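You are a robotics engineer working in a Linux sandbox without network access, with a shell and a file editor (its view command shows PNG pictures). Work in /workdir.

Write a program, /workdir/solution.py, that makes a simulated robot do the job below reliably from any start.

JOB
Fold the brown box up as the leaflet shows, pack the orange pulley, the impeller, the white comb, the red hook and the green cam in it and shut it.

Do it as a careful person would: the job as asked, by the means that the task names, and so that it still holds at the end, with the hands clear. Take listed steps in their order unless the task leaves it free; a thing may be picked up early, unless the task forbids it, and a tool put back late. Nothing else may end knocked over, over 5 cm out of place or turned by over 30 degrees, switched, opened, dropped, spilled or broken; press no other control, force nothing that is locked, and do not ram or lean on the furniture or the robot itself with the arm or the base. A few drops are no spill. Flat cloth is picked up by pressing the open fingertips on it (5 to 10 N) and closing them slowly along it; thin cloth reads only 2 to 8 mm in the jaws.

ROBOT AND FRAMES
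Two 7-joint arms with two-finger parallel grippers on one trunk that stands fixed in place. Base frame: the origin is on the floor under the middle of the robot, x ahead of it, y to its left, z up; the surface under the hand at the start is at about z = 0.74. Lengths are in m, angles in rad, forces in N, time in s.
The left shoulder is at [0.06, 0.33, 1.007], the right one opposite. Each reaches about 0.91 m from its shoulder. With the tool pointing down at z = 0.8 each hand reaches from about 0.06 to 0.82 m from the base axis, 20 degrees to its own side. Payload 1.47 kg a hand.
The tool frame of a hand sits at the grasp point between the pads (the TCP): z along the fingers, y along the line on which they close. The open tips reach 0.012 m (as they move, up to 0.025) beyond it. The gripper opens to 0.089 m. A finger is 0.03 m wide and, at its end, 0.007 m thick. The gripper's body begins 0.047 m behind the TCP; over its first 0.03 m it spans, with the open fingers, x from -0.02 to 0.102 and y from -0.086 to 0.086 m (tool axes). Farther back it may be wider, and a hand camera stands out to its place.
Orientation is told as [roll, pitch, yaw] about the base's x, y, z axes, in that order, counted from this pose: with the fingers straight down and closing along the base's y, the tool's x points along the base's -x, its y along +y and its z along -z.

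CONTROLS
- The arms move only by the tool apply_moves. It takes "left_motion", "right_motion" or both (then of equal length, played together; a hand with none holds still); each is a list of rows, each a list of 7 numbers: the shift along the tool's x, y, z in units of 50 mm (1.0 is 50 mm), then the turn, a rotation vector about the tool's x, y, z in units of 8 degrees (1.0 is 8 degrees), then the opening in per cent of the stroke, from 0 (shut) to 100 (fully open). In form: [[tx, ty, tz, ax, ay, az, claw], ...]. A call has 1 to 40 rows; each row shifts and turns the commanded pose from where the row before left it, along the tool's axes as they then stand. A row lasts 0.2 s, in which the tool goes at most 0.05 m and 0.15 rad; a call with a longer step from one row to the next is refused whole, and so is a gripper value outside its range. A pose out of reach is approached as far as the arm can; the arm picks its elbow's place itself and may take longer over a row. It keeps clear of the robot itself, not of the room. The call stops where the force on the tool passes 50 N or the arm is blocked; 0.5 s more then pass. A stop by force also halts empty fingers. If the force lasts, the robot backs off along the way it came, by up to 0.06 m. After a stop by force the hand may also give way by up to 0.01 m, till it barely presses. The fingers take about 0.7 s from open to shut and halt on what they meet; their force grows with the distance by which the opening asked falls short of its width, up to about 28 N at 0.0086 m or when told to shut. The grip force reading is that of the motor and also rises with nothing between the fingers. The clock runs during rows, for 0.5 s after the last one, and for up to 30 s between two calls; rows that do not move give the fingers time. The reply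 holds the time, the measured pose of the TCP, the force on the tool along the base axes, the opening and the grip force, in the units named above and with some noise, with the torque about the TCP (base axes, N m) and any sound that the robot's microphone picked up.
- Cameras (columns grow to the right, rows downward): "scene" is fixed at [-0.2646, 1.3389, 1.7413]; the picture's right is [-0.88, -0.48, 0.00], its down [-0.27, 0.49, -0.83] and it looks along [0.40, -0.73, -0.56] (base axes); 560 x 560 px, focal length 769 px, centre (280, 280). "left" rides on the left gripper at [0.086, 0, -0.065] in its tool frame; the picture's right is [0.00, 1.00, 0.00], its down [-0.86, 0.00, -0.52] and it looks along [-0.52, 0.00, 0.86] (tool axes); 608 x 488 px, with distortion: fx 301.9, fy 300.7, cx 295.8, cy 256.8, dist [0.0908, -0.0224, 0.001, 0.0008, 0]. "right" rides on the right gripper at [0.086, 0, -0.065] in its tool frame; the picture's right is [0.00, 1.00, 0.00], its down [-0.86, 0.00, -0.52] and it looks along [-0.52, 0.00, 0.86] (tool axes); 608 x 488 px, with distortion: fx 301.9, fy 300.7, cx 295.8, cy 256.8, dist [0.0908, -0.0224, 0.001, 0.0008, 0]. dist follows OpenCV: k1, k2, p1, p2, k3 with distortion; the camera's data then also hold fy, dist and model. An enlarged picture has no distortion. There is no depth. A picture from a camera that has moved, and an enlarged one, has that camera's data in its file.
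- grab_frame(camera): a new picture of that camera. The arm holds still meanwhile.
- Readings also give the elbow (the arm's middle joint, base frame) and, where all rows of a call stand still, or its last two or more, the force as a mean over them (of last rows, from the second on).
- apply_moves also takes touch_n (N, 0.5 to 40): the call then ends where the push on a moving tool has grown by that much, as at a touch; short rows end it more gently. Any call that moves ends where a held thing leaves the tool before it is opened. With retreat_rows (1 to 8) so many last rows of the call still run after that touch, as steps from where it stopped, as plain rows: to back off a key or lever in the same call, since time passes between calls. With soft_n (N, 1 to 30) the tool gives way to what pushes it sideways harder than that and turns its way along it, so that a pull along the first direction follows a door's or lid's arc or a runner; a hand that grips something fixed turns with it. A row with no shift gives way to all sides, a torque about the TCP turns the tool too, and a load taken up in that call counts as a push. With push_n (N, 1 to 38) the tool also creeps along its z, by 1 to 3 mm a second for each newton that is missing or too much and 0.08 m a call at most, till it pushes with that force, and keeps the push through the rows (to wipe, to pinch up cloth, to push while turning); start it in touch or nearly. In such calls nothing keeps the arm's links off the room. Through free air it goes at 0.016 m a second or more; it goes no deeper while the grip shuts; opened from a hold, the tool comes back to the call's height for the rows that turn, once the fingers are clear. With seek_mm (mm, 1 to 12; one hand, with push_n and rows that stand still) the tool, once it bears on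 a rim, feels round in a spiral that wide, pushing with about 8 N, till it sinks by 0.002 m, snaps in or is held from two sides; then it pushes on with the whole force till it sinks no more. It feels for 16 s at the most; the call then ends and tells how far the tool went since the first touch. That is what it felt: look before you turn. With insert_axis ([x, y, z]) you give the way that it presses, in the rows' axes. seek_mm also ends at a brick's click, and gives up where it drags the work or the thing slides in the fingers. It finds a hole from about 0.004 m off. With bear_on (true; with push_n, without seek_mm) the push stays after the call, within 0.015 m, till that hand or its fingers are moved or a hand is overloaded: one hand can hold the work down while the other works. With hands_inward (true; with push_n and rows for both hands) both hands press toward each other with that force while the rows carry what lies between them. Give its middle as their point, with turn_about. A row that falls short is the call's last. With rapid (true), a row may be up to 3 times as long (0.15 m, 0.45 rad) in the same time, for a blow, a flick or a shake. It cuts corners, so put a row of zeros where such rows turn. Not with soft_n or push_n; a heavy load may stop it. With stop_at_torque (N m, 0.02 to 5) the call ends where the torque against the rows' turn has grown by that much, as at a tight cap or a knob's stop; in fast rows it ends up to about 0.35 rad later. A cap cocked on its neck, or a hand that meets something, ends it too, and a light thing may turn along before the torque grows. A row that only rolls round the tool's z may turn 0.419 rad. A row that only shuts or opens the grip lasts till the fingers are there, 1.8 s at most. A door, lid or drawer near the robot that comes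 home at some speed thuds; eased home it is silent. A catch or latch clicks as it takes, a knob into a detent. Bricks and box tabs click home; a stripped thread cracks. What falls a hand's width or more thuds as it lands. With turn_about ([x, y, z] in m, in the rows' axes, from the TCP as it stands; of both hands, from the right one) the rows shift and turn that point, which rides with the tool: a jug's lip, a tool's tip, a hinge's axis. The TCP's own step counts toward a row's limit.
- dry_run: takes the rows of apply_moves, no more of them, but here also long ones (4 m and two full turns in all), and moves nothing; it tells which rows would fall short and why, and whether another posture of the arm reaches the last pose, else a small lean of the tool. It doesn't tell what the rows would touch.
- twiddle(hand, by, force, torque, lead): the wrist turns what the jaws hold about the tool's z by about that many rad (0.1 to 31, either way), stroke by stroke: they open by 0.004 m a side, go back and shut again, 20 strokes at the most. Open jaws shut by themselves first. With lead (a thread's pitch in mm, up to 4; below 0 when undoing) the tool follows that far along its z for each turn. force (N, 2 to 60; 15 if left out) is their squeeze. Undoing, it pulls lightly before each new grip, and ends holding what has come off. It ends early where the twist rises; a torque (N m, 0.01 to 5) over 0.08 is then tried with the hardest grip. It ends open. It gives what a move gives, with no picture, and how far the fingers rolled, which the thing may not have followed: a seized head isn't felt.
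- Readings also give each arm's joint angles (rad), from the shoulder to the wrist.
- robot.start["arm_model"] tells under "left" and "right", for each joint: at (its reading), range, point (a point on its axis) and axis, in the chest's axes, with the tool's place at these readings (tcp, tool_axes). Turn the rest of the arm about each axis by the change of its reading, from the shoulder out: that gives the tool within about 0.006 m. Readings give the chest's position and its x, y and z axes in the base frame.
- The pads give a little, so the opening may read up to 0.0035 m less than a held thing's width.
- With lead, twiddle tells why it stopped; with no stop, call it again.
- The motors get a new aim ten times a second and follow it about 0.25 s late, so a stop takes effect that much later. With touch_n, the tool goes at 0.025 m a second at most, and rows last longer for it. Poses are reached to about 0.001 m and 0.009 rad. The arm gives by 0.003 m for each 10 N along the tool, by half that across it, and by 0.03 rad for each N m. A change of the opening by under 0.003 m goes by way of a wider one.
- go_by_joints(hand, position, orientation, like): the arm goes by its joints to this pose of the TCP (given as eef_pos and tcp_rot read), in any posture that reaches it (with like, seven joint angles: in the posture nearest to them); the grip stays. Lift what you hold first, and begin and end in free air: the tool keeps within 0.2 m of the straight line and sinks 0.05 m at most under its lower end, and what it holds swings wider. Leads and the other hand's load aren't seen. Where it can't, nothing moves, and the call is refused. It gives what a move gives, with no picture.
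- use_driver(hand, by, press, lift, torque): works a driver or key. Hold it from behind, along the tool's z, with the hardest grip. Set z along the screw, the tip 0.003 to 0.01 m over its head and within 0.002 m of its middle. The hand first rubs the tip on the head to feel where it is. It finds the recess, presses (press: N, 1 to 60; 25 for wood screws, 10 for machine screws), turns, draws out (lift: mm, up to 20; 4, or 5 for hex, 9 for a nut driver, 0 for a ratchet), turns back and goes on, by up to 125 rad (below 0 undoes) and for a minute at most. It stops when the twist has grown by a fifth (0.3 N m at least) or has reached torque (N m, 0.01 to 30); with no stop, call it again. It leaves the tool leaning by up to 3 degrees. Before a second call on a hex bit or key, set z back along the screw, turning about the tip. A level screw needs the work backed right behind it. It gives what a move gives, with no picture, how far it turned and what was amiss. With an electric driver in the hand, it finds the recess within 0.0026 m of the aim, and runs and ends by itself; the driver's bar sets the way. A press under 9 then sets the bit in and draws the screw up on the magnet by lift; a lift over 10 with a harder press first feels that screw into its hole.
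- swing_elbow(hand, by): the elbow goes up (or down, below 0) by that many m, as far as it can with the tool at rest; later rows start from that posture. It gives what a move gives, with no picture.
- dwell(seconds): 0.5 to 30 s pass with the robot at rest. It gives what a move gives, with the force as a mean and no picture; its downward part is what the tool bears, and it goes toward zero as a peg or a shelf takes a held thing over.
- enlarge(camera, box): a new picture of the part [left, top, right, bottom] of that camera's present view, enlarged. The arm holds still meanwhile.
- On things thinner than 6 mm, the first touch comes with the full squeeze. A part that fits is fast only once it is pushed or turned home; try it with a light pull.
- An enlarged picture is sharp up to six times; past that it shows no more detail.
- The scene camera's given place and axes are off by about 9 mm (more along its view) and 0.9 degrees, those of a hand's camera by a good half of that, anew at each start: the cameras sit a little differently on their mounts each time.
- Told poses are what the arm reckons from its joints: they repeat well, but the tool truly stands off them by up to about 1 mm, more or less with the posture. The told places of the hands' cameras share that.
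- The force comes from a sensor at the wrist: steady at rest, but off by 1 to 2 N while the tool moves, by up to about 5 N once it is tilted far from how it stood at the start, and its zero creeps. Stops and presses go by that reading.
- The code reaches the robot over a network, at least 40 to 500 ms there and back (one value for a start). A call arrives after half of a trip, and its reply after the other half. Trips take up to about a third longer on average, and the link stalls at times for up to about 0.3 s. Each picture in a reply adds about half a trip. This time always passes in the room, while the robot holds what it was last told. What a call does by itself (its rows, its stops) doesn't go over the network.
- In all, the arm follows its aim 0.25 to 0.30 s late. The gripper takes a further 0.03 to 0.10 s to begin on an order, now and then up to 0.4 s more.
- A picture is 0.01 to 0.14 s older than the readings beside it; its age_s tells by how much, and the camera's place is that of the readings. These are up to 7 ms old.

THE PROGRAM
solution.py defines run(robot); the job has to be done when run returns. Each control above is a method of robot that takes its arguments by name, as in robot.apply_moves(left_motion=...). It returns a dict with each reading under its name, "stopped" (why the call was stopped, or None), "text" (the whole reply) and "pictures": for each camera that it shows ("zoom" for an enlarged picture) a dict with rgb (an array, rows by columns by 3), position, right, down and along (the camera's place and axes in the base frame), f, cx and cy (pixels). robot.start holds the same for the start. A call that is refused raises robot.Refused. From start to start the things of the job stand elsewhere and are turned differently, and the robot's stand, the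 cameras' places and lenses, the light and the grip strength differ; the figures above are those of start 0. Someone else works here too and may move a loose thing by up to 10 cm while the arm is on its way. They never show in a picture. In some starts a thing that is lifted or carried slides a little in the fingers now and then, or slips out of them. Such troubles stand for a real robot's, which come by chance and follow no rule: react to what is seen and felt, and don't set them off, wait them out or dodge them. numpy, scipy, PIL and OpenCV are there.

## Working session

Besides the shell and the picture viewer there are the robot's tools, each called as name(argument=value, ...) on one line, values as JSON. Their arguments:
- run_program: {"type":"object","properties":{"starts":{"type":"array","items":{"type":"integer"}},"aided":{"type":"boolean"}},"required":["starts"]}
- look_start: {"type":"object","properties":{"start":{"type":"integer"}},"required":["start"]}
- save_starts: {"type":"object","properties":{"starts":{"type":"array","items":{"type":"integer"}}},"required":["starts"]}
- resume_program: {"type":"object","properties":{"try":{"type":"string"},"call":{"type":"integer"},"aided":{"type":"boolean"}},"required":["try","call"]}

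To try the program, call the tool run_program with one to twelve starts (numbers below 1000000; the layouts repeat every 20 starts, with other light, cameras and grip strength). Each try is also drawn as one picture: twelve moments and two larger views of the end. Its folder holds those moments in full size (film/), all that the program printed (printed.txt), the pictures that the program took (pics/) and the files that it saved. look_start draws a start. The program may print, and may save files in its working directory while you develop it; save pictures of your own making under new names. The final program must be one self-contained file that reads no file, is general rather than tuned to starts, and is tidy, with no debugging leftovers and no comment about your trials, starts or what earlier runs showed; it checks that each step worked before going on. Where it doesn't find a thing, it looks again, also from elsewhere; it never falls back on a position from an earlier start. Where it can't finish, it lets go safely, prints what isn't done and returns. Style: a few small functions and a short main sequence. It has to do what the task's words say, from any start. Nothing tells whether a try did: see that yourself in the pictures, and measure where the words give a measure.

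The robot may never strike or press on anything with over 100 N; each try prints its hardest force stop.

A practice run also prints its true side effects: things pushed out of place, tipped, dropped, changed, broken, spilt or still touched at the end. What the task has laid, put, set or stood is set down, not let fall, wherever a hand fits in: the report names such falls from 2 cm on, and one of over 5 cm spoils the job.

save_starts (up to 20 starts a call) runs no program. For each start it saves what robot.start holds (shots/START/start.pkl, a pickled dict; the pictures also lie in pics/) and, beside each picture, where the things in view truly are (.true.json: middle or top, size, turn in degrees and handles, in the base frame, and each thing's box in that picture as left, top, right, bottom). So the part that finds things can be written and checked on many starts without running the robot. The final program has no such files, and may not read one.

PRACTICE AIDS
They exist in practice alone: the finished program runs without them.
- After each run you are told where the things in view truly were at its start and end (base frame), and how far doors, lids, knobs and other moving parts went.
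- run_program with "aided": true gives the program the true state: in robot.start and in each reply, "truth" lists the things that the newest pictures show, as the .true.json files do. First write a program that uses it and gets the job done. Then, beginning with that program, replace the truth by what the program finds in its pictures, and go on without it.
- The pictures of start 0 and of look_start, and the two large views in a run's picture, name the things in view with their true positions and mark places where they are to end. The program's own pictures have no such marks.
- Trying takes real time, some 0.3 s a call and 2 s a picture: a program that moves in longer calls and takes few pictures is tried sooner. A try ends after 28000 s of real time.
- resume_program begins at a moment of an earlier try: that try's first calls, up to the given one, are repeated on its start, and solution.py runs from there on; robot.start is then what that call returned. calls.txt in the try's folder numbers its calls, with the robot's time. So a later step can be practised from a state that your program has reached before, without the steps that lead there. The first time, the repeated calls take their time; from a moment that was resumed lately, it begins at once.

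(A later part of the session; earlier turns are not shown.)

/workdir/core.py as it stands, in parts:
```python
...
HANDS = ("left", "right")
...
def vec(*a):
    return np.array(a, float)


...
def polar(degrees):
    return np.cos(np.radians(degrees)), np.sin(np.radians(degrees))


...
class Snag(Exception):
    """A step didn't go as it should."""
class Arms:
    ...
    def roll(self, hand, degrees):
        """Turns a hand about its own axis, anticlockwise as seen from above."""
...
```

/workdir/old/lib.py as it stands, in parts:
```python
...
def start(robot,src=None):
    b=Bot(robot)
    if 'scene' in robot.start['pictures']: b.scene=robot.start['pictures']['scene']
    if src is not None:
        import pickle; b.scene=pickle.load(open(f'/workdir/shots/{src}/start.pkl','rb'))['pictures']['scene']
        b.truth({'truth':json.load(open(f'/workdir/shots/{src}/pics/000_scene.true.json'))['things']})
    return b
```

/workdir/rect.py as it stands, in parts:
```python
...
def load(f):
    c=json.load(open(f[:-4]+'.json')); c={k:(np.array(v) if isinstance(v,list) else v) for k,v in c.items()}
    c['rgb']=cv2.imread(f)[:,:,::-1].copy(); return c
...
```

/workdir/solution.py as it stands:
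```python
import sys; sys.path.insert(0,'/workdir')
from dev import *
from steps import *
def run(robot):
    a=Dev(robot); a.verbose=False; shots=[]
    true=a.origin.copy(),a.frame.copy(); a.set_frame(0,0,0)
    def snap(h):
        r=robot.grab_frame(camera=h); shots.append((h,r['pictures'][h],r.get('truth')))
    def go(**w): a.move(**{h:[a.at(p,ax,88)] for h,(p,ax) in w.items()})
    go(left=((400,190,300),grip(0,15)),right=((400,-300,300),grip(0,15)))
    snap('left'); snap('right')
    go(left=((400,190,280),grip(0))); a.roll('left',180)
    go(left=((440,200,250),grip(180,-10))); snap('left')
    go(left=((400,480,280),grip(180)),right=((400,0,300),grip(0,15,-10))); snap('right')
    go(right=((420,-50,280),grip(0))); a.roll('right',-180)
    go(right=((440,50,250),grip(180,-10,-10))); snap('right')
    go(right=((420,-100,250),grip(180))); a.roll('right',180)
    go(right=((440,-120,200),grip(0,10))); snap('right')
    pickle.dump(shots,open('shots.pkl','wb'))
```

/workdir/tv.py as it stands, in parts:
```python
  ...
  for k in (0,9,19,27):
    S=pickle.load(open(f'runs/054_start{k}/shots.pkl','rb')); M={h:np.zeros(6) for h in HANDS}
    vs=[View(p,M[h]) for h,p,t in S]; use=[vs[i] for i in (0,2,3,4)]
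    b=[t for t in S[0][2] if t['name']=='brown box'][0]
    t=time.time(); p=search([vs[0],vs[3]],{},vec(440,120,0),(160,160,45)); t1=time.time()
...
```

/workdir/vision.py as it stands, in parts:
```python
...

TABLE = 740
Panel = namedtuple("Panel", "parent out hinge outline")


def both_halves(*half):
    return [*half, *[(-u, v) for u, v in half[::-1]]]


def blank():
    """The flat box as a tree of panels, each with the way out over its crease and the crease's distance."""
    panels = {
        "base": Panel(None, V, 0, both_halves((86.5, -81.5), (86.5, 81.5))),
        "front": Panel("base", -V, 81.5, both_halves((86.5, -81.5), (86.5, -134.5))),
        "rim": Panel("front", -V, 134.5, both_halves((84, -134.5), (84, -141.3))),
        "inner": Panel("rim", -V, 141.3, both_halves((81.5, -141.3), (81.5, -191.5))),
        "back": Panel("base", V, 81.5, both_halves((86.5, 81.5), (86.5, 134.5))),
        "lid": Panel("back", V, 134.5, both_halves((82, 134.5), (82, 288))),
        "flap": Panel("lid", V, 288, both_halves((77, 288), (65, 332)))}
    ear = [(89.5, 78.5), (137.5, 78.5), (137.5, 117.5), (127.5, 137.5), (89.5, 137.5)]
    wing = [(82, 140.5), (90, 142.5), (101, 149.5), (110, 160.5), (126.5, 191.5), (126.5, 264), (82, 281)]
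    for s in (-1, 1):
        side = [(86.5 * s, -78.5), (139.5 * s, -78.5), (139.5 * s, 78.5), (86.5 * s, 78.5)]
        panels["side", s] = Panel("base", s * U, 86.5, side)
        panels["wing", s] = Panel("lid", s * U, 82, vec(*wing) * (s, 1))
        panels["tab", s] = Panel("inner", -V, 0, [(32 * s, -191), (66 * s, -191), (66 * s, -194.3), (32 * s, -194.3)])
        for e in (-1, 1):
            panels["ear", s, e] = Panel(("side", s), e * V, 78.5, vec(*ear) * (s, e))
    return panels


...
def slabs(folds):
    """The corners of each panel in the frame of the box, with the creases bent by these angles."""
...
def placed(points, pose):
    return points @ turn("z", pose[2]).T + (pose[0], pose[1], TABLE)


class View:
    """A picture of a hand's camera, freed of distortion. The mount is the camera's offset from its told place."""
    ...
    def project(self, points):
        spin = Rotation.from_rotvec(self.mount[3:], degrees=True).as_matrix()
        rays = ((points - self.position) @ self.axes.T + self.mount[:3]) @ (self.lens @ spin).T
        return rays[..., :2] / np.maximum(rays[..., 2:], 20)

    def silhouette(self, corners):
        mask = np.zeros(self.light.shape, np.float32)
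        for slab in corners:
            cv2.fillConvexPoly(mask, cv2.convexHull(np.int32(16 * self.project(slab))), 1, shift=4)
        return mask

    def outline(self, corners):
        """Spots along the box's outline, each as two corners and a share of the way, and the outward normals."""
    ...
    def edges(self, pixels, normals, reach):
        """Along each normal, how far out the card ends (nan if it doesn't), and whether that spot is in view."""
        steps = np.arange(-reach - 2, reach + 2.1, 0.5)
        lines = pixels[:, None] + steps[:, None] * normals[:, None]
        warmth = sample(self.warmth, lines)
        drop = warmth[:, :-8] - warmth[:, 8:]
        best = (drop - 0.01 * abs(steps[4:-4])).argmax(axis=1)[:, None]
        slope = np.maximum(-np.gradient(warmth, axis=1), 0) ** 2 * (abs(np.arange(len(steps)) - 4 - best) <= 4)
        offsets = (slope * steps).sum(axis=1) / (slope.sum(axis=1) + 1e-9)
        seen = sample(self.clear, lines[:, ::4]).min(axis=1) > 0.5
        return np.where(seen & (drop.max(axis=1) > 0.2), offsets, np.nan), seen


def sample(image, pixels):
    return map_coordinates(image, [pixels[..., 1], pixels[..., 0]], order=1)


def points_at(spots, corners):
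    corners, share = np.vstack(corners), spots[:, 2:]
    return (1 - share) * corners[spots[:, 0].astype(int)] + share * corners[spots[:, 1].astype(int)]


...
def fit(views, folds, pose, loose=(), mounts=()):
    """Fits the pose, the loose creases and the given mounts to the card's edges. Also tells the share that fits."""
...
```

View /workdir/pics/a.png

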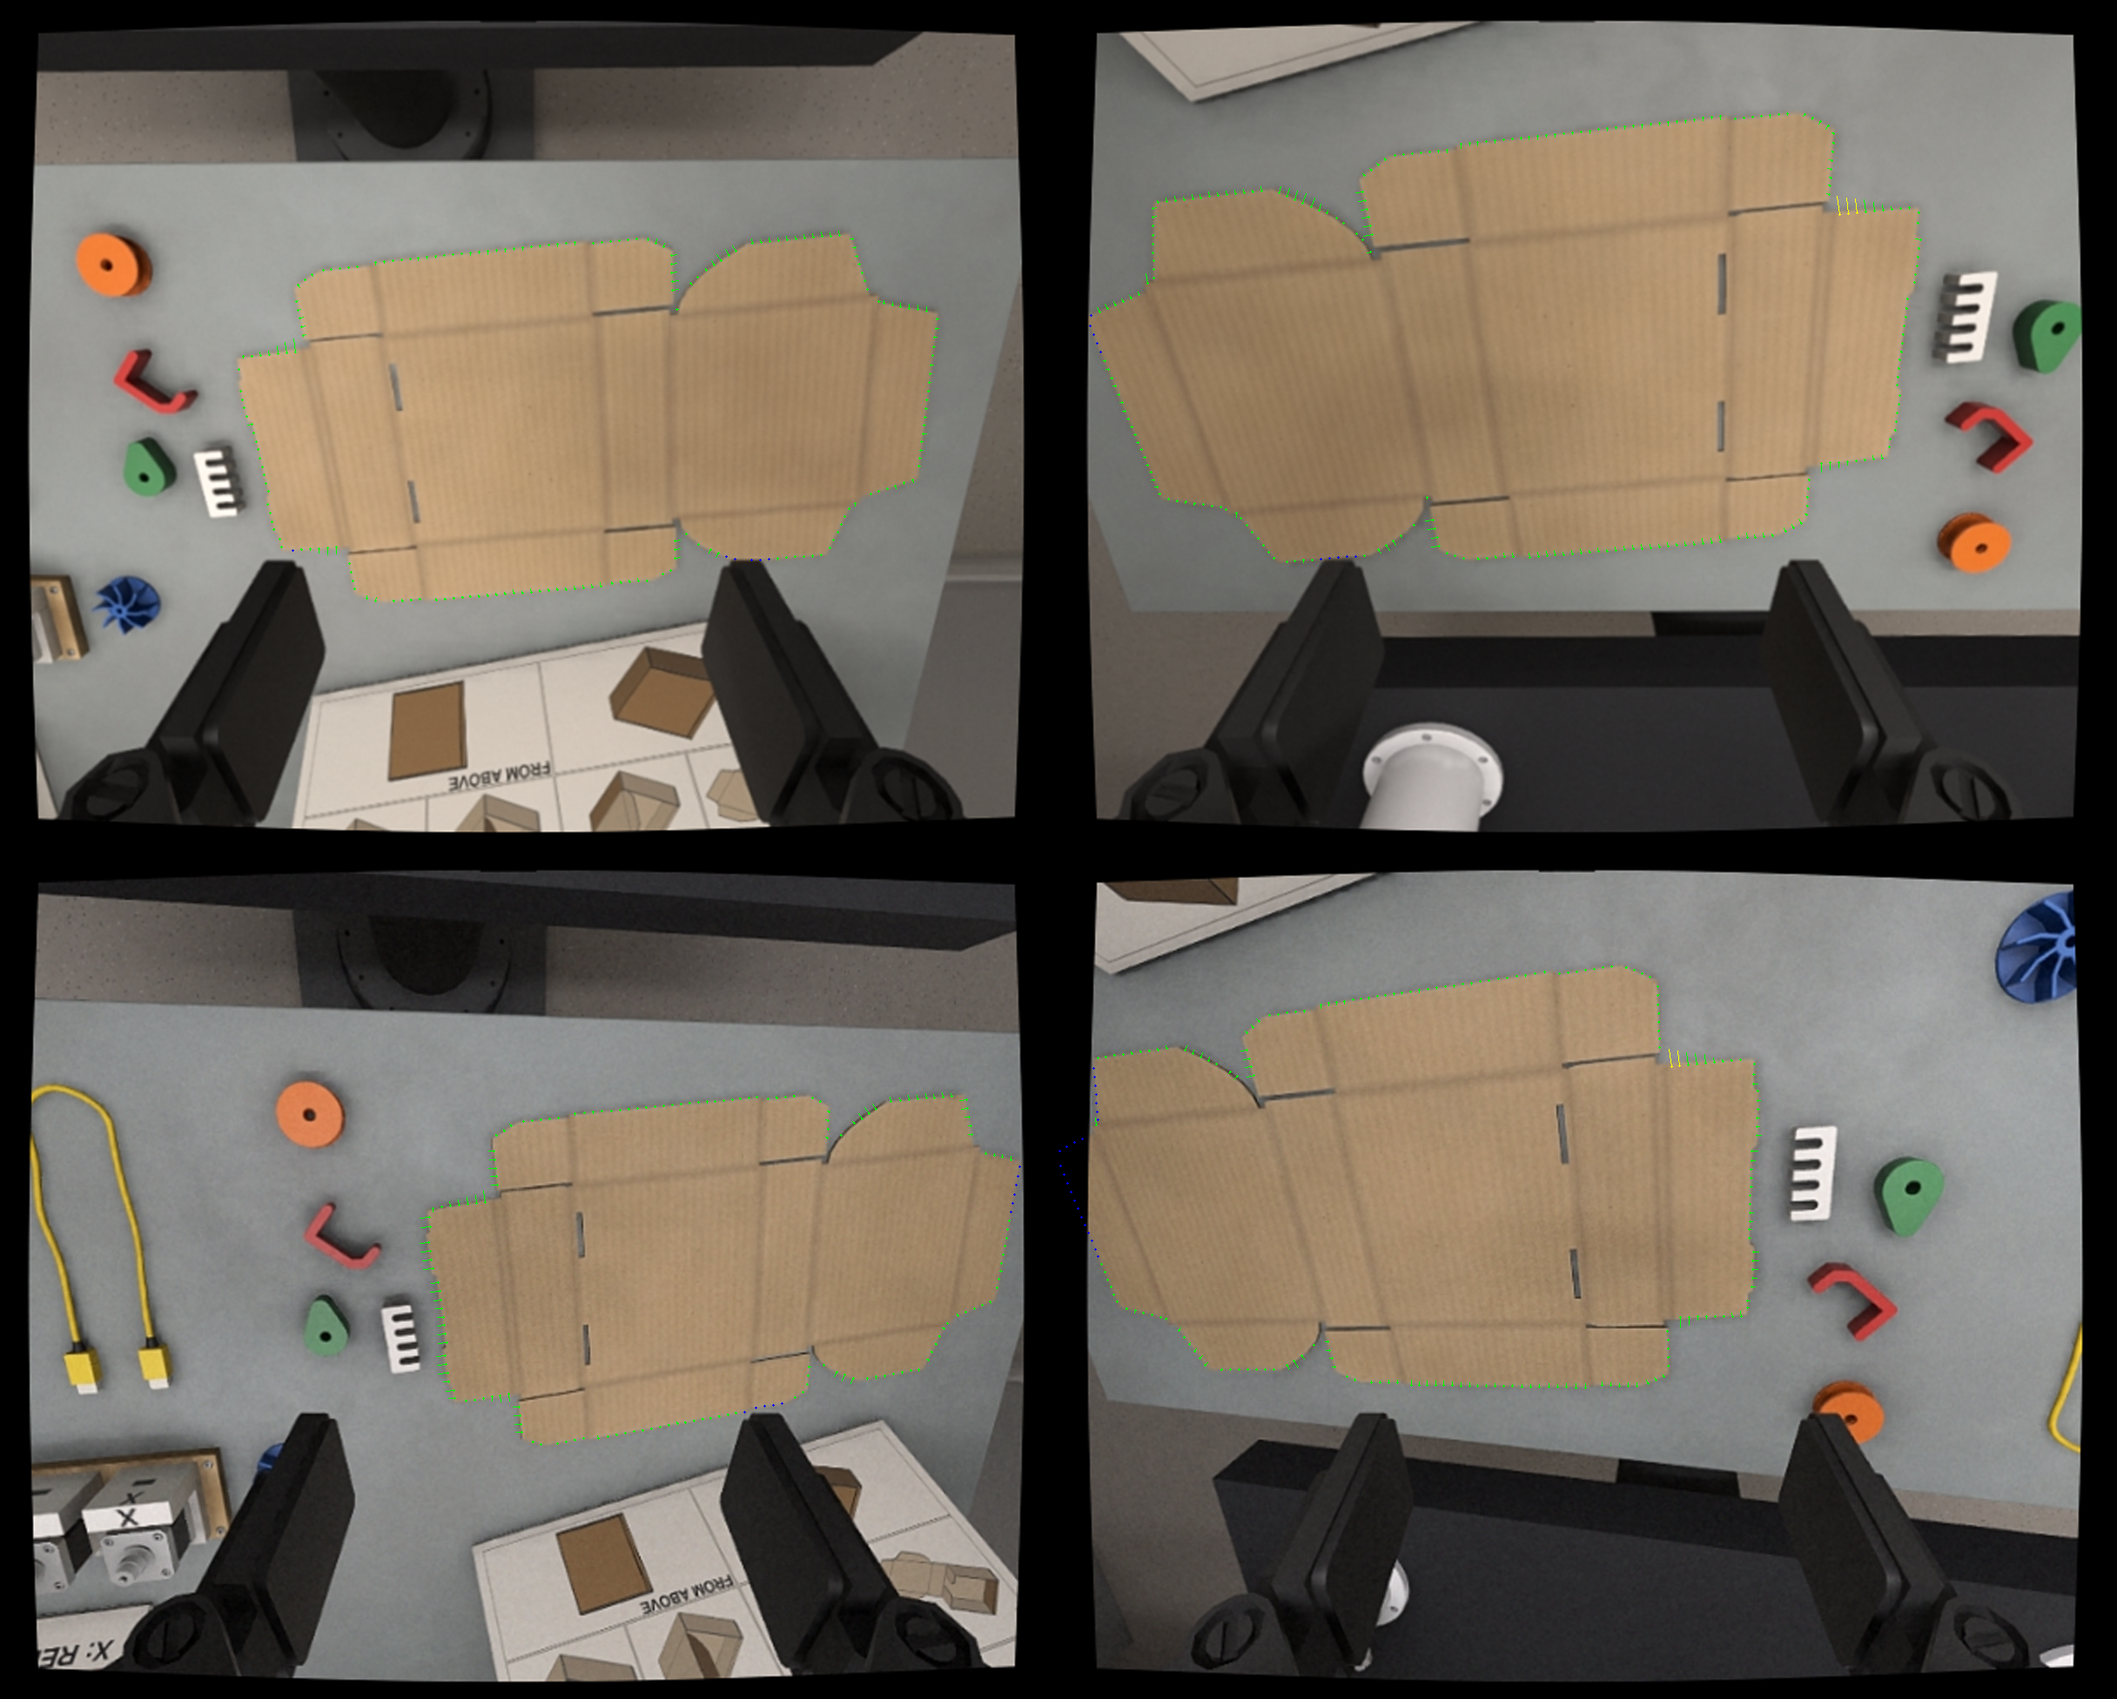

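```bash
cd /workdir; cat > tv2.py <<'E'
import pickle,sys,time,collections
from vision import *
np.set_printoptions(precision=2,suppress=True,linewidth=200)
def proj(v,m,P):
    spin=Rotation.from_rotvec(m[3:6],degrees=True).as_matrix(); r=((P-v.position)@v.axes.T+m[:3])@spin.T; x=r[:,:2]/r[:,2:]
    x=x*(1+m[6]/100+m[7]/100*(x**2).sum(1,keepdims=True))
    return x*np.diag(v.lens)[:2]+v.lens[:2,2]+m[8:10]
acc=collections.defaultdict(list)
for k in (0,9,19,27):
    S=pickle.load(open(f'runs/054_start{k}/shots.pkl','rb')); M={h:np.zeros(6) for h in HANDS}
    vs=[View(p,M[h]) for h,p,t in S]; hs=[HANDS.index(h) for h,p,t in S]
    b=[t for t in S[0][2] if t['name']=='brown box'][0]
    p,_,q=fit(vs,{},vec(b['centre'][0]*1000,b['centre'][1]*1000,b['yaw']),mounts=list(M.values()))
    flat=slabs({}); C=[placed(s,p) for s in flat]; D=[]
    for v in vs:
        sp,n=v.outline(C); px=v.project(points_at(sp,C)); o,_=v.edges(px,n,4); f=np.isfinite(o); D.append((points_at(sp[f],flat),n[f],(px+o[:,None]*n)[f],sp[f]))
    for name,free in (('ext',[]),('f',[6]),('f k1',[6,7]),('all',[6,7,8,9])):
        sig=np.array([3,3,3,.3,.3,.3,1e-4,1e-4,1e-4,1e-4]); sig[free]=np.array([0,0,0,0,0,0,1,1,2,2])[free]
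        def res(x,full=True):
            g=[((proj(v,x[4+10*h:14+10*h],placed(P,x))-G)*n).sum(1)+x[3] for v,h,(P,n,G,_) in zip(vs,hs,D)]
            return np.concatenate(g+[0.3*x[4:]/np.tile(sig,2)]) if full else g
        r=least_squares(res,np.r_[p,0,np.zeros(20)],x_scale=np.r_[1,1,1,1,sig,sig],loss='soft_l1',f_scale=.5); x=r.x
        print(k,name,'rms %.3f'%np.sqrt(np.mean(np.concatenate(res(x,False))**2)),x[:4],x[4:14],x[14:])
    for g,v,(P,n,G,sp) in zip(res(x,False),vs,D):
        mm=np.linalg.norm(placed(P,x)-v.position,axis=1)/300
        for gi,m,Pi in zip(g,mm,P): acc[(int(round(abs(Pi[0])/16)*16),int(round(Pi[1]/16)*16))].append(-gi*m)
print(' '.join(f'{k}:{np.median(a):.1f}' for k,a in sorted(acc.items(),key=lambda t:t[0][::-1]) if len(a)>15))
E
python tv2.py
```

```text
0 ext rms 0.384 [451.39 134.53  33.28   0.32] [ 3.63  1.93 -5.6   0.02 -0.42 -0.23  0.    0.   -0.   -0.  ] [-1.98  3.26 -4.1   0.14  0.22 -0.13  0.    0.   -0.   -0.  ]
0 f rms 0.382 [451.46 134.48  33.28   0.31] [ 3.53  2.24 -4.42  0.07 -0.4  -0.24  0.33  0.   -0.   -0.  ] [-1.88  3.24 -2.8   0.14  0.21 -0.14  0.35  0.   -0.   -0.  ]
0 f k1 rms 0.372 [451.41 134.56  33.3    0.39] [ 3.2   0.81 -2.87 -0.13 -0.38 -0.19  0.39  0.78  0.    0.  ] [-1.65  3.03 -2.99  0.12  0.18 -0.12  0.18  0.15 -0.   -0.  ]
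0 all rms 0.358 [451.45 134.67  33.26   0.41] [ 4.57  1.25 -2.8  -0.07 -0.32 -0.25  0.49  0.52 -1.46  0.  ] [-0.07  2.85 -2.53  0.12  0.34 -0.16  0.3   0.02 -2.37  0.23]
9 ext rms 0.488 [364.07  46.04  -5.35   0.53] [-5.31  0.31  8.61 -0.11  0.22 -0.35 -0.   -0.    0.    0.  ] [ 6.7   4.05  0.81  0.6  -0.04 -0.13 -0.   -0.    0.   -0.  ]
9 f rms 0.474 [363.96  46.16  -5.36   0.55] [-4.96 -0.02  4.11 -0.18  0.18 -0.36 -1.2  -0.    0.   -0.  ] [ 6.56  3.93 -3.56  0.57 -0.03 -0.13 -1.16 -0.    0.   -0.  ]
9 f k1 rms 0.457 [364.04  45.92  -5.36   0.44] [-5.21  1.75  5.23  0.07  0.21 -0.35 -0.4  -0.78  0.   -0.  ] [ 6.75  4.03 -1.77  0.59 -0.05 -0.13 -0.62 -0.01  0.   -0.  ]
9 all rms 0.407 [364.    45.97  -5.35   0.6 ] [-7.85  2.86 -0.38 -0.31  0.06 -0.37 -1.95 -0.6   3.19 -2.9 ] [ 5.45  5.36 -3.64  0.19 -0.25 -0.12 -1.17  0.36  2.48 -3.32]
19 ext rms 0.478 [439.41 176.62   5.33   0.4 ] [-1.43  3.4   9.02 -0.01  0.21  0.06  0.    0.    0.   -0.  ] [ 4.62  1.26 12.75 -0.26  0.28  0.28  0.    0.    0.    0.  ]
19 f rms 0.434 [439.77 176.53   5.22   0.41] [-0.76  6.04 18.64  0.39  0.14 -0.07  2.6   0.    0.   -0.  ] [ 4.55  1.94 13.5  -0.18  0.3   0.16  0.17  0.    0.    0.  ]
19 f k1 rms 0.434 [439.71 176.49   5.25   0.4 ] [-0.83  5.25 18.21  0.28  0.15 -0.04  2.36  0.31  0.   -0.  ] [ 4.65  1.75 13.49 -0.2   0.29  0.19  0.14  0.08  0.    0.  ]
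19 all rms 0.422 [439.76 176.44   5.24   0.41] [-3.06  6.92 12.87 -0.14  0.18 -0.03  1.2   0.01  1.6  -3.67] [ 4.44  1.94 13.39 -0.18  0.29  0.16  0.11  0.09  0.22  0.02]
27 ext rms 0.400 [487.85  57.7  -26.14   0.32] [-7.02  2.3  -6.54 -0.57  0.4   0.59  0.   -0.    0.   -0.  ] [-0.67  2.84  1.33 -0.4   0.22 -0.02  0.   -0.    0.   -0.  ]
27 f rms 0.401 [487.87  57.69 -26.15   0.32] [-7.23  2.71 -5.15 -0.5   0.43  0.58  0.39 -0.    0.   -0.  ] [-0.67  2.89  1.55 -0.4   0.23 -0.03  0.06 -0.    0.   -0.  ]
27 f k1 rms 0.395 [487.87  57.67 -26.15   0.31] [-6.79  3.12 -7.56 -0.46  0.39  0.58  0.01 -0.43  0.   -0.  ] [-0.68  2.94  1.48 -0.39  0.23 -0.04  0.08 -0.05  0.   -0.  ]
27 all rms 0.352 [487.89  57.6  -26.14   0.3 ] [-11.27   1.48  -5.72  -0.64   0.33   0.64  -0.04   0.46   4.     0.37] [-1.14  3.4  -1.09 -0.67  0.14 -0.03 -0.58  0.08  0.95 -1.88]
(0, -192):0.1 (16, -192):0.1 (32, -192):0.2 (48, -192):0.2 (64, -192):0.1 (80, -192):-0.1 (80, -176):-0.1 (80, -160):0.9 (80, -144):1.5 (96, -144):-0.1 (112, -144):-0.1 (128, -144):-0.1 (128, -128):-0.1 (144, -112):-0.1 (144, -96):-0.1 (144, -80):-0.3 (144, -64):-0.3 (144, -48):-0.2 (144, -32):-0.2 (144, -16):-0.2 (144, 0):-0.1 (144, 16):-0.2 (144, 32):-0.2 (144, 48):-0.2 (144, 64):-0.2 (144, 80):-0.3 (144, 96):-0.1 (144, 112):-0.1 (128, 128):0.2 (80, 144):0.5 (96, 144):0.4 (112, 144):0.5 (128, 144):0.5 (112, 160):-0.2 (112, 176):0.8 (128, 176):0.7 (128, 192):0.3 (128, 208):0.1 (128, 224):0.2 (128, 240):0.1 (128, 256):0.1 (80, 272):-0.1 (96, 272):-0.1 (112, 272):-0.2 (128, 272):-0.3 (80, 288):0.2 (64, 304):-0.1 (80, 304):-0.1 (64, 320):0.0 (0, 336):0.1 (16, 336):0.2 (32, 336):0.1 (48, 336):0.2 (64, 336):0.2
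```

```bash
cd /workdir; cat runs/043_start10/solution.py; cat runs/043_start10/printed.txt | cut -c1-220 | tail -22; echo; tail -26 runs/042_start10/printed.txt | cut -c1-160; grep -h "heard" runs/*/printed.txt | cut -c1-250 | head
```

```text
import sys; sys.path.insert(0,'/workdir')
from dev import *
from steps import *
def run(robot):
    a=Dev(robot,10,(400,181,1)); a.verbose=True
    a.hide=('lbe','rbe')
    a.move(right=[a.at((0,-74,75),grip(180),0)]); a.settle('right')
    for z in (58,55,53,51,49):
        a.move(2,right=[a.at((0,-74,z),grip(180),0,3)]); a.peek(z)
    a.move(10,right=[a.by('right')]); a.peek()
    a.move(right=[a.at((0,-74,100),grip(180),0)]); a.peek()
    a.look(cam='right')
[222.1] run:7 R(0.2 -74.0 74.4) e(0 -0 -1) F(-0 0 0)
[224.5] run:9 R(0.4 -73.6 58.5) e(0 0 0) F(0 0 0)
   LOOK 58 ([0.0, 0.0, 1.0], 1.0, 0) fw90 iw100 lfe90 ls90 rfe90 rs90 wt79
[226.1] run:9 R(0.7 -72.9 57.0) e(1 1 2) F(-1 -1 3) heard: click, click
   LOOK 55 ([0.0, 0.0, 1.0], 1.0, 0) fw90 iw98 lfe90 ls90 rfe90 rs90 wt81
[227.7] run:9 R(0.7 -72.9 56.8) e(1 1 4) F(-1 -1 5)
   LOOK 53 ([1.0, -0.0, 1.0], 1.0, 0) fw90 iw98 lfe90 ls90 rfe90 rs90 wt81
[229.3] run:9 R(0.7 -72.2 56.4) e(1 2 5) F(-2 -1 8)
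   LOOK 51 ([1.0, -0.0, 1.0], 1.0, 0) fw90 iw98 lfe90 ls90 rfe90 rs90 wt81
[230.8] run:9 R(0.8 -72.0 56.1) e(1 2 7) F(-3 -1 12)
   LOOK 49 ([1.0, -0.0, 1.0], 1.0, 0) fw90 iw98 lfe90 ls90 rfe90 rs90 wt81
[234.2] run:10 R(1.0 -72.0 56.1) e(1 2 7) F(-3 -1 11)
   LOOK  ([1.0, -0.0, 1.0], 1.0, 0) fw90 iw98 lfe90 ls90 rfe90 rs90 wt81
[235.6] run:11 R(-0.2 -73.4 100.8) e(-0 1 1) F(-0 -0 -0)
   LOOK  ([1.0, -0.0, 1.0], 1.0, 0) fw90 iw98 lfe90 ls90 rfe90 rs90 wt82
   LOOK  ([1.0, -0.0, 1.0], 1.0, 0) fw90 iw98 ls90 rfe90 rs90 wt82

   LOOK  ([0.0, 0.0, 1.0], 1.0, 0) fw86 iw4 lfe89 ls83 rfe89 wt22
[197.1] roll_wall:55 R(-0.2 -75.8 68.0) e(-0 0 1) F(0 -1 2) w51.3
   LOOK ((13, 49), (-24, 84)) ([0.0, 0.0, 1.0], 1.0, 0) fw91 iw9 lfe93 ls83 rfe93 wt32
[198.7] roll_wall:55 R(0.6 -70.5 57.4) e(1 1 3) F(1 1 5) w44.8
   LOOK ((7, 40), (-27, 68)) ([0.0, 0.0, 1.0], 1.0, 0) fw91 iw12 lfe95 ls83 rfe94 wt48
[200.3] roll_wall:55 R(0.4 -71.1 48.9) e(0 1 3) F(0 1 5) w37.3
   LOOK ((5, 35), (-24, 57)) ([0.0, 0.0, 1.0], 1.0, 0) fw85 iw13 lfe90 ls86 rfe90 wt75
[203.6] roll_wall:55 R(0.8 -72.0 42.5) e(1 1 2) F(2 3 5) w32.7
   LOOK ((4, 30), (-21, 50)) ([0.0, 0.0, 1.0], 1.0, 0) fw86 iw10 lfe89 rfe89 rs89 wt91
[207.5] roll_wall:55 R(0.9 -71.7 35.4) e(1 1 2) F(1 1 6) w28.1
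   LOOK ((3, 27), (-21, 40)) ([0.0, 0.0, 1.0], 1.0, 0) fw88 iw32 lfe90 rfe90 rs90 wt97
[209.7] roll_wall:55 R(0.3 -69.0 24.3) e(0 1 0) F(-0 1 5) w29.2
   LOOK ((2.5, 20), (-26, 28)) ([0.0, 0.0, 1.0], 1.0, 0) fw88 iw46 lfe90 rfe90 rs90 wt97
[212.0] roll_wall:55 R(0.0 -65.8 12.1) e(0 0 -1) F(-0 2 3) w35.9
   LOOK ((2.5, 12), (-33, 14)) ([0.0, 0.0, 1.0], 1.0, 0) fw89 iw50 lfe90 rfe90 rs90 wt97
[213.4] roll_wall:55 R(-0.2 -69.8 11.1) e(-0 1 -1) F(-1 2 1) w26.7
   LOOK ((2, 12), (-24, 12)) ([0.0, 0.0, 1.0], 1.0, 0) fw89 iw61 lfe90 rfe90 rs90 wt97
[214.8] roll_wall:55 R(-0.4 -72.1 11.3) e(-0 2 -2) F(0 5 -1) w22.7
   LOOK ((1.5, 13), (-16, 13)) ([0.0, 0.0, 1.0], 1.0, 0) fw89 iw74 lfe90 rfe90 rs90 wt89
[216.8] roll_wall:55 R(-0.3 -75.8 12.1) e(-0 2 -1) F(-1 4 1) w15.1
   LOOK ((1.5, 13), (-9, 13)) ([0.0, 0.0, 1.0], 1.0, 0) fw89 iw100 lfe90 rfe90 rs90 wt73
[218.4] roll_wall:57 R(-0.4 -78.4 12.1) e(-0 -0 -0) F(-2 0 3) w9.2
   LOOK  ([0.0, 0.0, 1.0], 1.0, 0) fw90 iw109 lfe90 rfe90 rs90 wt71
[220.4] roll_wall:58 R(-1.0 -77.9 99.1) e(-1 0 -1) F(-1 1 1) w30.5
   LOOK  ([0.0, 0.0, 1.0], 1.0, 0) fw90 iw101 lfe90 ls90 rs90 wt78
[-3.3, 0.1, 30.1]
[226.1] run:9 R(0.7 -72.9 57.0) e(1 1 2) F(-1 -1 3) heard: click, click
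```

```bash
cd /workdir; cat > tv3.py <<'E'
import pickle,collections
from vision import *
np.set_printoptions(precision=2,suppress=True,linewidth=200)
N=['orange pulley','impeller','white comb','red hook','green cam','brown box','yellow plug','red plug']
acc=collections.defaultdict(list)
for k in (0,9,19,27):
    S=pickle.load(open(f'runs/054_start{k}/shots.pkl','rb')); M={h:np.zeros(6) for h in HANDS}
    vs=[View(p,M[h]) for h,p,t in S]; b=[t for t in S[0][2] if t['name']=='brown box'][0]
    p,_,q=fit(vs,{},vec(b['centre'][0]*1000,b['centre'][1]*1000,b['yaw']),mounts=list(M.values()))
    for v,(h,_,T) in zip(vs,S):
        g=np.stack(np.meshgrid(np.arange(360,620,5.),np.arange(-250,300,5.),[740.]),-1).reshape(-1,3); px=v.project(g)
        ok=(sample(v.clear,px)>.5)&(sample(v.silhouette([placed(s,p) for s in slabs({})]),px)<.5)
        tab=np.median(np.stack([sample(v.rgb[...,i],px[ok]) for i in range(3)],-1),0)
        hsv=cv2.cvtColor(np.float32(v.rgb/tab),cv2.COLOR_RGB2HSV)
        for t in T:
            if t['name'] in N:
                g=np.array(t['centre'])*1000+np.stack(np.meshgrid(np.arange(-15,16,2.),np.arange(-15,16,2.),[0]),-1).reshape(-1,3); px=np.int32(v.project(g))
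                if px.min()<30 or px[:,0].max()>570 or px[:,1].max()>320: continue
                a=hsv[px[:,1],px[:,0]]; a=a[a[:,2]>np.percentile(a[:,2],55)] if 'white' in t['name'] else a[a[:,1]>.22]
                if len(a)>10: a[:,0]=(a[:,0]+60)%360-60; acc[t['name']].append(np.percentile(a,[10,50,90],axis=0))
        acc['table'].append(np.array([tab]*3))
for n,a in acc.items():
    a=np.array(a); print(n,len(a),'p10min',a[:,0].min(0),'med range',a[:,1].min(0),a[:,1].max(0),'p90max',a[:,2].max(0))
E
python tv3.py
```

```text
brown box 19 p10min [29.47  0.34  1.07] med range [30.89  0.35  1.09] [32.73  0.38  1.41] p90max [33.34  0.38  1.43]
impeller 8 p10min [218.84   0.31   0.29] med range [219.79   0.42   0.6 ] [224.8    0.73   0.84] p90max [227.78   0.92   1.16]
red hook 13 p10min [-1.38  0.29  0.29] med range [-0.34  0.47  0.46] [1.59 0.66 1.45] p90max [3.61 0.72 1.48]
table 24 p10min [122.98 124.95 115.84] med range [122.98 124.95 115.84] [175.85 181.   177.6 ] p90max [175.85 181.   177.6 ]
yellow plug 10 p10min [43.12  0.3   0.66] med range [45.56  0.52  1.4 ] [49.59  0.74  1.62] p90max [51.66  0.79  1.68]
white comb 9 p10min [-50.14   0.02   1.28] med range [-30.91   0.02   1.62] [206.23   0.07   1.78] p90max [283.92   0.08   1.78]
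red plug 4 p10min [-1.69  0.33  0.4 ] med range [-0.44  0.49  1.19] [1.2  0.7  1.28] p90max [4.22 0.74 1.37]
green cam 7 p10min [125.72   0.23   0.28] med range [127.6    0.25   0.96] [130.27   0.38   1.1 ] p90max [132.95   0.43   1.11]
orange pulley 8 p10min [17.91  0.57  0.77] med range [18.85  0.58  1.45] [23.25  0.75  1.62] p90max [23.84  0.77  1.64]
```

```bash
cd /workdir; python - <<'E'
s=open('vision.py').read()
s=s.replace("both_halves((81.5, -141.3), (81.5, -191.5))","both_halves((83.5, -141.3), (81.3, -191.5))")
s=s.replace("(110, 160.5), (126.5, 191.5)","(110, 160.5), (120, 177), (126.5, 191.5)")
s=s.replace("offsets = (slope * steps).sum(axis=1) / (slope.sum(axis=1) + 1e-9)","offsets = (slope * steps).sum(axis=1) / (slope.sum(axis=1) + 1e-9) - 0.35")
s=s.replace('''TABLE = 740
''','''TABLE = 740
PLAN_CORNER = vec(120, -450)
PLAN = np.dstack([*np.mgrid[:740, :1100] + PLAN_CORNER[:, None, None], np.full((740, 1100), TABLE)])
Part = namedtuple("Part", "hue width length berth")
PARTS = {
    "red hook": Part((0, 9, 0.25), 50, 31, (-50, -17)),
    "white comb": Part(None, 22, 54, (-45, 35)),
    "orange pulley": Part((19, 8, 0.5), 42, 42, (51, -21)),
    "green cam": Part((130, 25, 0.16), 32, 45, (40, 31)),
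    "impeller": Part((222, 18, 0.25), 47, 47, (-2, -18))}
PART_HEIGHT = 16
''')
s=s.replace('''    def silhouette(self''','''    def plan(self, image, height=0):
        """The image as a map of the level plane at this height over the table, 1 mm to a pixel."""
        return cv2.remap(image, np.float32(self.project(PLAN + height * Z)), None, cv2.INTER_LINEAR)

    def silhouette(self''')
s+='''

def bare(view, corners):
    """The map of where the view is hidden by neither the fingers nor the box."""
    return view.plan(view.clear * (1 - cv2.dilate(view.silhouette(corners), np.ones((7, 7))))) > 0.9


def table_edges(view, corners):
    """The x of the table's near edge and the y of its left edge."""
    colour = np.log(view.plan(cv2.GaussianBlur(view.rgb, (0, 0), 1.5)) + 4)
    colour -= 0.7 * colour.mean(axis=2, keepdims=True)
    colour[~bare(view, corners)] = np.nan

    def first_step(strip):
        steps = np.ma.masked_invalid(strip[8:] - strip[:-8])
        size = np.linalg.norm(np.ma.median(steps, axis=1).filled(0), axis=1) * (steps.count(axis=1)[:, 0] > 40)
        if size.max() < 0.03:
            raise Snag("the table's edge isn't seen")
        first = np.argmax(size > 0.03)
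        return 4 + first + np.average(np.arange(14), weights=np.append(size, [0] * 14)[first:first + 14] ** 2)

    near = 420 - first_step(colour[300::-1, 350:800:2])
    row = int(near - PLAN_CORNER[0])
    return near, 330 + first_step(colour[row + 10:row + 330:2, 780:].transpose(1, 0, 2))


def find_part(view, corners, part, table):
    """All spots in view that have the part's colour and size, each as (misfit, x, y, direction of its width)."""
    on_table = bare(view, corners) & table
    grey = np.median(view.plan(view.rgb)[on_table], axis=0)
    hue, strength, light = cv2.split(cv2.cvtColor(cv2.GaussianBlur(view.rgb, (0, 0), 0.7) / grey, cv2.COLOR_RGB2HSV))
    if part.hue:
        middle, tolerance, least = part.hue
        mask = (abs((hue - middle + 180) % 360 - 180) < tolerance) & (strength > least) & (light > 0.25)
        mask = np.float32(mask)
        blobs = (view.plan(mask, 2) > 0.3) & (view.plan(mask, PART_HEIGHT) > 0.3)
    else:
        blobs = view.plan(np.float32((light > 1.3) & (strength < 0.17)), PART_HEIGHT) > 0.5
    blobs = cv2.morphologyEx(np.uint8(blobs & table), cv2.MORPH_CLOSE, np.ones((5, 5)))
    angles, found = np.arange(180), []
    across = np.array(polar(angles))
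    for contour in cv2.findContours(blobs, cv2.RETR_EXTERNAL, cv2.CHAIN_APPROX_NONE)[0]:
        spans = (contour[:, 0, ::-1] + PLAN_CORNER) @ across
        size, middle = np.ptp(spans, axis=0) + 1, (spans.max(axis=0) + spans.min(axis=0)) / 2
        misfit = np.hypot(size - part.width, np.roll(size, -90) - part.length)
        best = (misfit + 0.5 * size).argmin()
        centre = np.linalg.solve(across[:, [best, best - 90]].T, middle[[best, best - 90]])
        if misfit[best] < 12:
            found.append((misfit[best], *centre, best))
    return sorted(found)
'''
open('vision.py','w').write(s)
E
cat > tv3.py <<'E'
import pickle,collections,time
from vision import *
np.set_printoptions(precision=1,suppress=True,linewidth=200)
for k in (0,9,19,27):
    S=pickle.load(open(f'runs/054_start{k}/shots.pkl','rb')); M={h:np.zeros(6) for h in HANDS}
    vs=[View(p,M[h]) for h,p,t in S]; b=[t for t in S[0][2] if t['name']=='brown box'][0]
    p,_,q=fit([vs[i] for i in (0,2,3,4)],{},vec(b['centre'][0]*1000,b['centre'][1]*1000,b['yaw']),mounts=list(M.values()))
    C=[placed(s,p) for s in slabs({})]; t0=time.time(); e=table_edges(vs[0],C); print(k,p,np.array(e),np.array(table_edges(vs[3],C)),round(time.time()-t0,1))
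    table=(PLAN[...,0]>e[0])&(PLAN[...,0]<e[0]+450)&(PLAN[...,1]<e[1])
    T={t['name']:t for s in S for t in s[2]}
    for n,part in PARTS.items():
        o=''
        for i in (1,3,5):
            o+=' | '+' '.join('m%.0f(%.0f,%.0f,%.0f)'%(m,x-1000*T[n]['centre'][0],y-1000*T[n]['centre'][1],(a-T[n]['yaw']+45)%180-45) for m,x,y,a in find_part(vs[i],C,part,table))
        print('   ',n,o)
E
time python tv3.py
```

```text
0 [451.4 134.5  33.1] [290.6 509.4] [290.8 509.6] 0.3
    red hook  | m3(0,-0,0) | m4(-2,-2,-3) | m2(-1,-0,-2)
    white comb  | m2(1,-1,90) m8(88,-114,-38) m9(87,-191,-38) m12(87,-259,-39) |  | m1(99,-238,-36) m2(0,-0,90)
    orange pulley  |  | m1(0,-2,47) | m3(1,-2,20)
    green cam  |  | m2(-0,-0,70) | m1(4,-0,107)
    impeller  | m0(-0,-2,90) | m0(-1,2,41) | m0(1,-1,50)
9 [363.8  46.5  -5.6] [242.7 510.7] [242.2 510. ] 0.3
    red hook  | m6(0,4,-9) | m3(-2,2,-9) | m4(1,0,-1)
    white comb  | m2(1,1,89) m7(214,-128,35) m8(241,-121,-2) m8(214,-50,35) m10(212,-198,37) m11(243,-52,50) | m1(-1,2,89) m8(298,389,51) | m1(220,-90,35) m2(-0,1,90) m7(299,258,53) m10(220,-166,35)
    orange pulley  | m0(2,0,68) | m1(-2,0,16) | m0(-1,-0,48)
    green cam  |  | m1(-0,-1,82) | m2(3,-2,105)
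    impeller  | m0(-2,-1,19) | m1(-4,1,-3) | m0(-3,1,44)Traceback (most recent call last):
  File "/workdir/tv3.py", line 8, in <module>
    C=[placed(s,p) for s in slabs({})]; t0=time.time(); e=table_edges(vs[0],C); print(k,p,np.array(e),np.array(table_edges(vs[3],C)),round(time.time()-t0,1))
                                                                                                               ~~~~~~~~~~~^^^^^^^^^
  File "/workdir/vision.py", line 199, in table_edges
    return near, 330 + first_step(colour[row + 10:row + 330:2, 780:].transpose(1, 0, 2))
                       ~~~~~~~~~~^^^^^^^^^^^^^^^^^^^^^^^^^^^^^^^^^^^^^^^^^^^^^^^^^^^^^^^
  File "/workdir/vision.py", line 193, in first_step
    raise Snag("the table's edge isn't seen")
core.Snag: the table's edge isn't seen

real	0m7.542s
user	0m8.578s
sys	0m0.860s
```

```bash
cd /workdir; python - <<'E'
s=open('vision.py').read()
s=s.replace('''    angles, found = np.arange(180), []
''','''    clutter = view.plan(np.float32((abs(light - 0.97) > 0.22) | (strength > 0.12)))
    angles, found = np.arange(180), []
''')
s=s.replace('''        if misfit[best] < 12:
            found.append((misfit[best], *centre, best))
''','''        if misfit[best] < 10:
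            ring = centre + np.vstack([radius * side * across.T for radius in (40, 46) for side in (-1, 1)])
            crowded = sample(clutter, (ring - PLAN_CORNER)[:, ::-1]).mean()
            found.append((misfit[best] + 20 * crowded, *centre, best))
''')
open('vision.py','w').write(s)
s=open('tv3.py').read().replace(",np.array(table_edges(vs[3],C))","")
open('tv3.py','w').write(s)
E
python tv3.py | grep -v "pulley\|impeller"
```

```text
0 [451.4 134.5  33.1] [290.6 509.4] 0.2
    red hook  | m3(0,-0,0) | m4(-2,-2,-3) | m2(-1,-0,-2)
    white comb  | m3(1,-1,90) m22(88,-114,-38) m24(87,-191,-38) |  | m2(0,-0,90) m14(99,-238,-36)
    green cam  |  | m2(-0,-0,70) | m1(4,-0,107)
9 [363.8  46.5  -5.6] [242.7 510.7] 0.1
    red hook  | m11(0,4,-9) | m4(-2,2,-9) | m5(1,0,-1)
    white comb  | m4(1,1,89) m18(241,-121,-2) m19(212,-198,37) m23(214,-50,35) m24(214,-128,35) | m3(-1,2,89) m18(298,389,51) | m4(-0,1,90) m16(220,-90,35) m20(299,258,53)
    green cam  |  | m3(-0,-1,82) | m4(3,-2,105)
19 [439.3 177.1   5.8] [240.8 559.7] 0.1
    red hook  | m3(-1,-2,-7) | m3(4,-3,-7) | m3(0,-2,-1)
    white comb  | m9(-3,1,91) m19(163,-327,-25) m21(132,-176,-5) m24(134,-330,-5) m24(133,-254,-5) | m8(3,0,90) m23(137,-214,-4) | m9(-1,0,90) m20(144,-369,-5) m25(144,-288,-2)
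    green cam  | m1(-1,0,94) | m2(4,-1,93) | m1(0,-0,86)
27 [487.9  57.6 -26.2] [290.5 459.6] 0.2
    red hook  | m8(7,-10,-40) |  | m5(2,1,-3)
    white comb  | m2(2,1,91) m16(-0,-153,64) m26(-28,-152,63) | m15(-27,-132,-17) | m5(1,0,90)
    green cam  |  | m1(0,-1,100) | m3(-0,-0,97)
```

```bash
cd /workdir; python - <<'E'
import pickle,numpy as np
for i in (0,1,4,5,6,9,13,17):
    s=pickle.load(open(f'shots/{i}/start.pkl','rb'))
    if i==0: print(s['arm_model']['left']['range'],s['arm_model']['right']['range'])
    print(i,*[f"{h} az {np.degrees(np.arctan2(s[h+'_eef_pos'][1]-y,s[h+'_eef_pos'][0]-.06)):.0f} j {np.degrees(s[h+'_joint angles']).round()}" for h,y in (('left',.33),('right',-.33))])
E
cat kin.py | head -30
```

```text
[[-3.05433, 3.05433], [-2.02458, 2.05949], [-3.05433, 3.05433], [-0.05236, 3.15905], [-3.05433, 3.05433], [-1.65806, 3.10669], [-3.05433, 3.05433]] [[-3.05433, 3.05433], [-2.02458, 2.05949], [-3.05433, 3.05433], [-0.05236, 3.15905], [-3.05433, 3.05433], [-1.65806, 3.10669], [-3.05433, 3.05433]]
0 left az -29 j [  27.   -5.    2.  119.    0.   66. -151.] right az 12 j [ -69.   22.   91.  112.  -24.   70. -150.]
1 left az 0 j [ 112.  -51.  -84.  102.  -50.   87. -145.] right az 10 j [ -49.   43.   82.   94.  -43.   81. -142.]
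4 left az -23 j [  39.  -16.  -15.  121.   -4.   74. -153.] right az 22 j [  83.  -27.  -49.  117.  -20.   82. -139.]
5 left az -34 j [  27.    1.    8.  111.   -0.   68. -145.] right az -13 j [-52.  -5.  38. 117.   4.  67. 164.]
6 left az -28 j [   5.    4.   23.  110.   -2.   66. -151.] right az -12 j [-72. -25.  47. 113.  18.  85. 151.]
9 left az -9 j [ -27.   19.   43.   94.  -14.   72. -162.] right az 7 j [  96.  -48.  -66.  120.  -43.   86. -137.]
13 left az -22 j [  39.  -17.  -14.  119.   -4.   77. -154.] right az 11 j [ -49.   48.   88.   93.  -48.   87. -139.]
17 left az -20 j [  54.  -23.  -27.  118.  -10.   83. -151.] right az 23 j [  82.  -25.  -51.  124.  -20.   73. -140.]
import pickle,numpy as np
from scipy.spatial.transform import Rotation
M=pickle.load(open('/workdir/shots/10/start.pkl','rb'))['arm_model']
def chain(h,q):
    m=M[h]; R=np.eye(3); t=np.zeros(3); P=[];A=[]
    for p,a,d in zip(np.array(m['point']),np.array(m['axis']),np.array(q)-m['at']):
        P.append(R@p+t); A.append(R@a); r=Rotation.from_rotvec(a*d).as_matrix(); t=t+R@(p-r@p); R=R@r
    return np.array(P)+[0,0,1.007],np.array(A),R@m['tcp']+t+[0,0,1.007],R@np.array(m['tool_axes']).T
```

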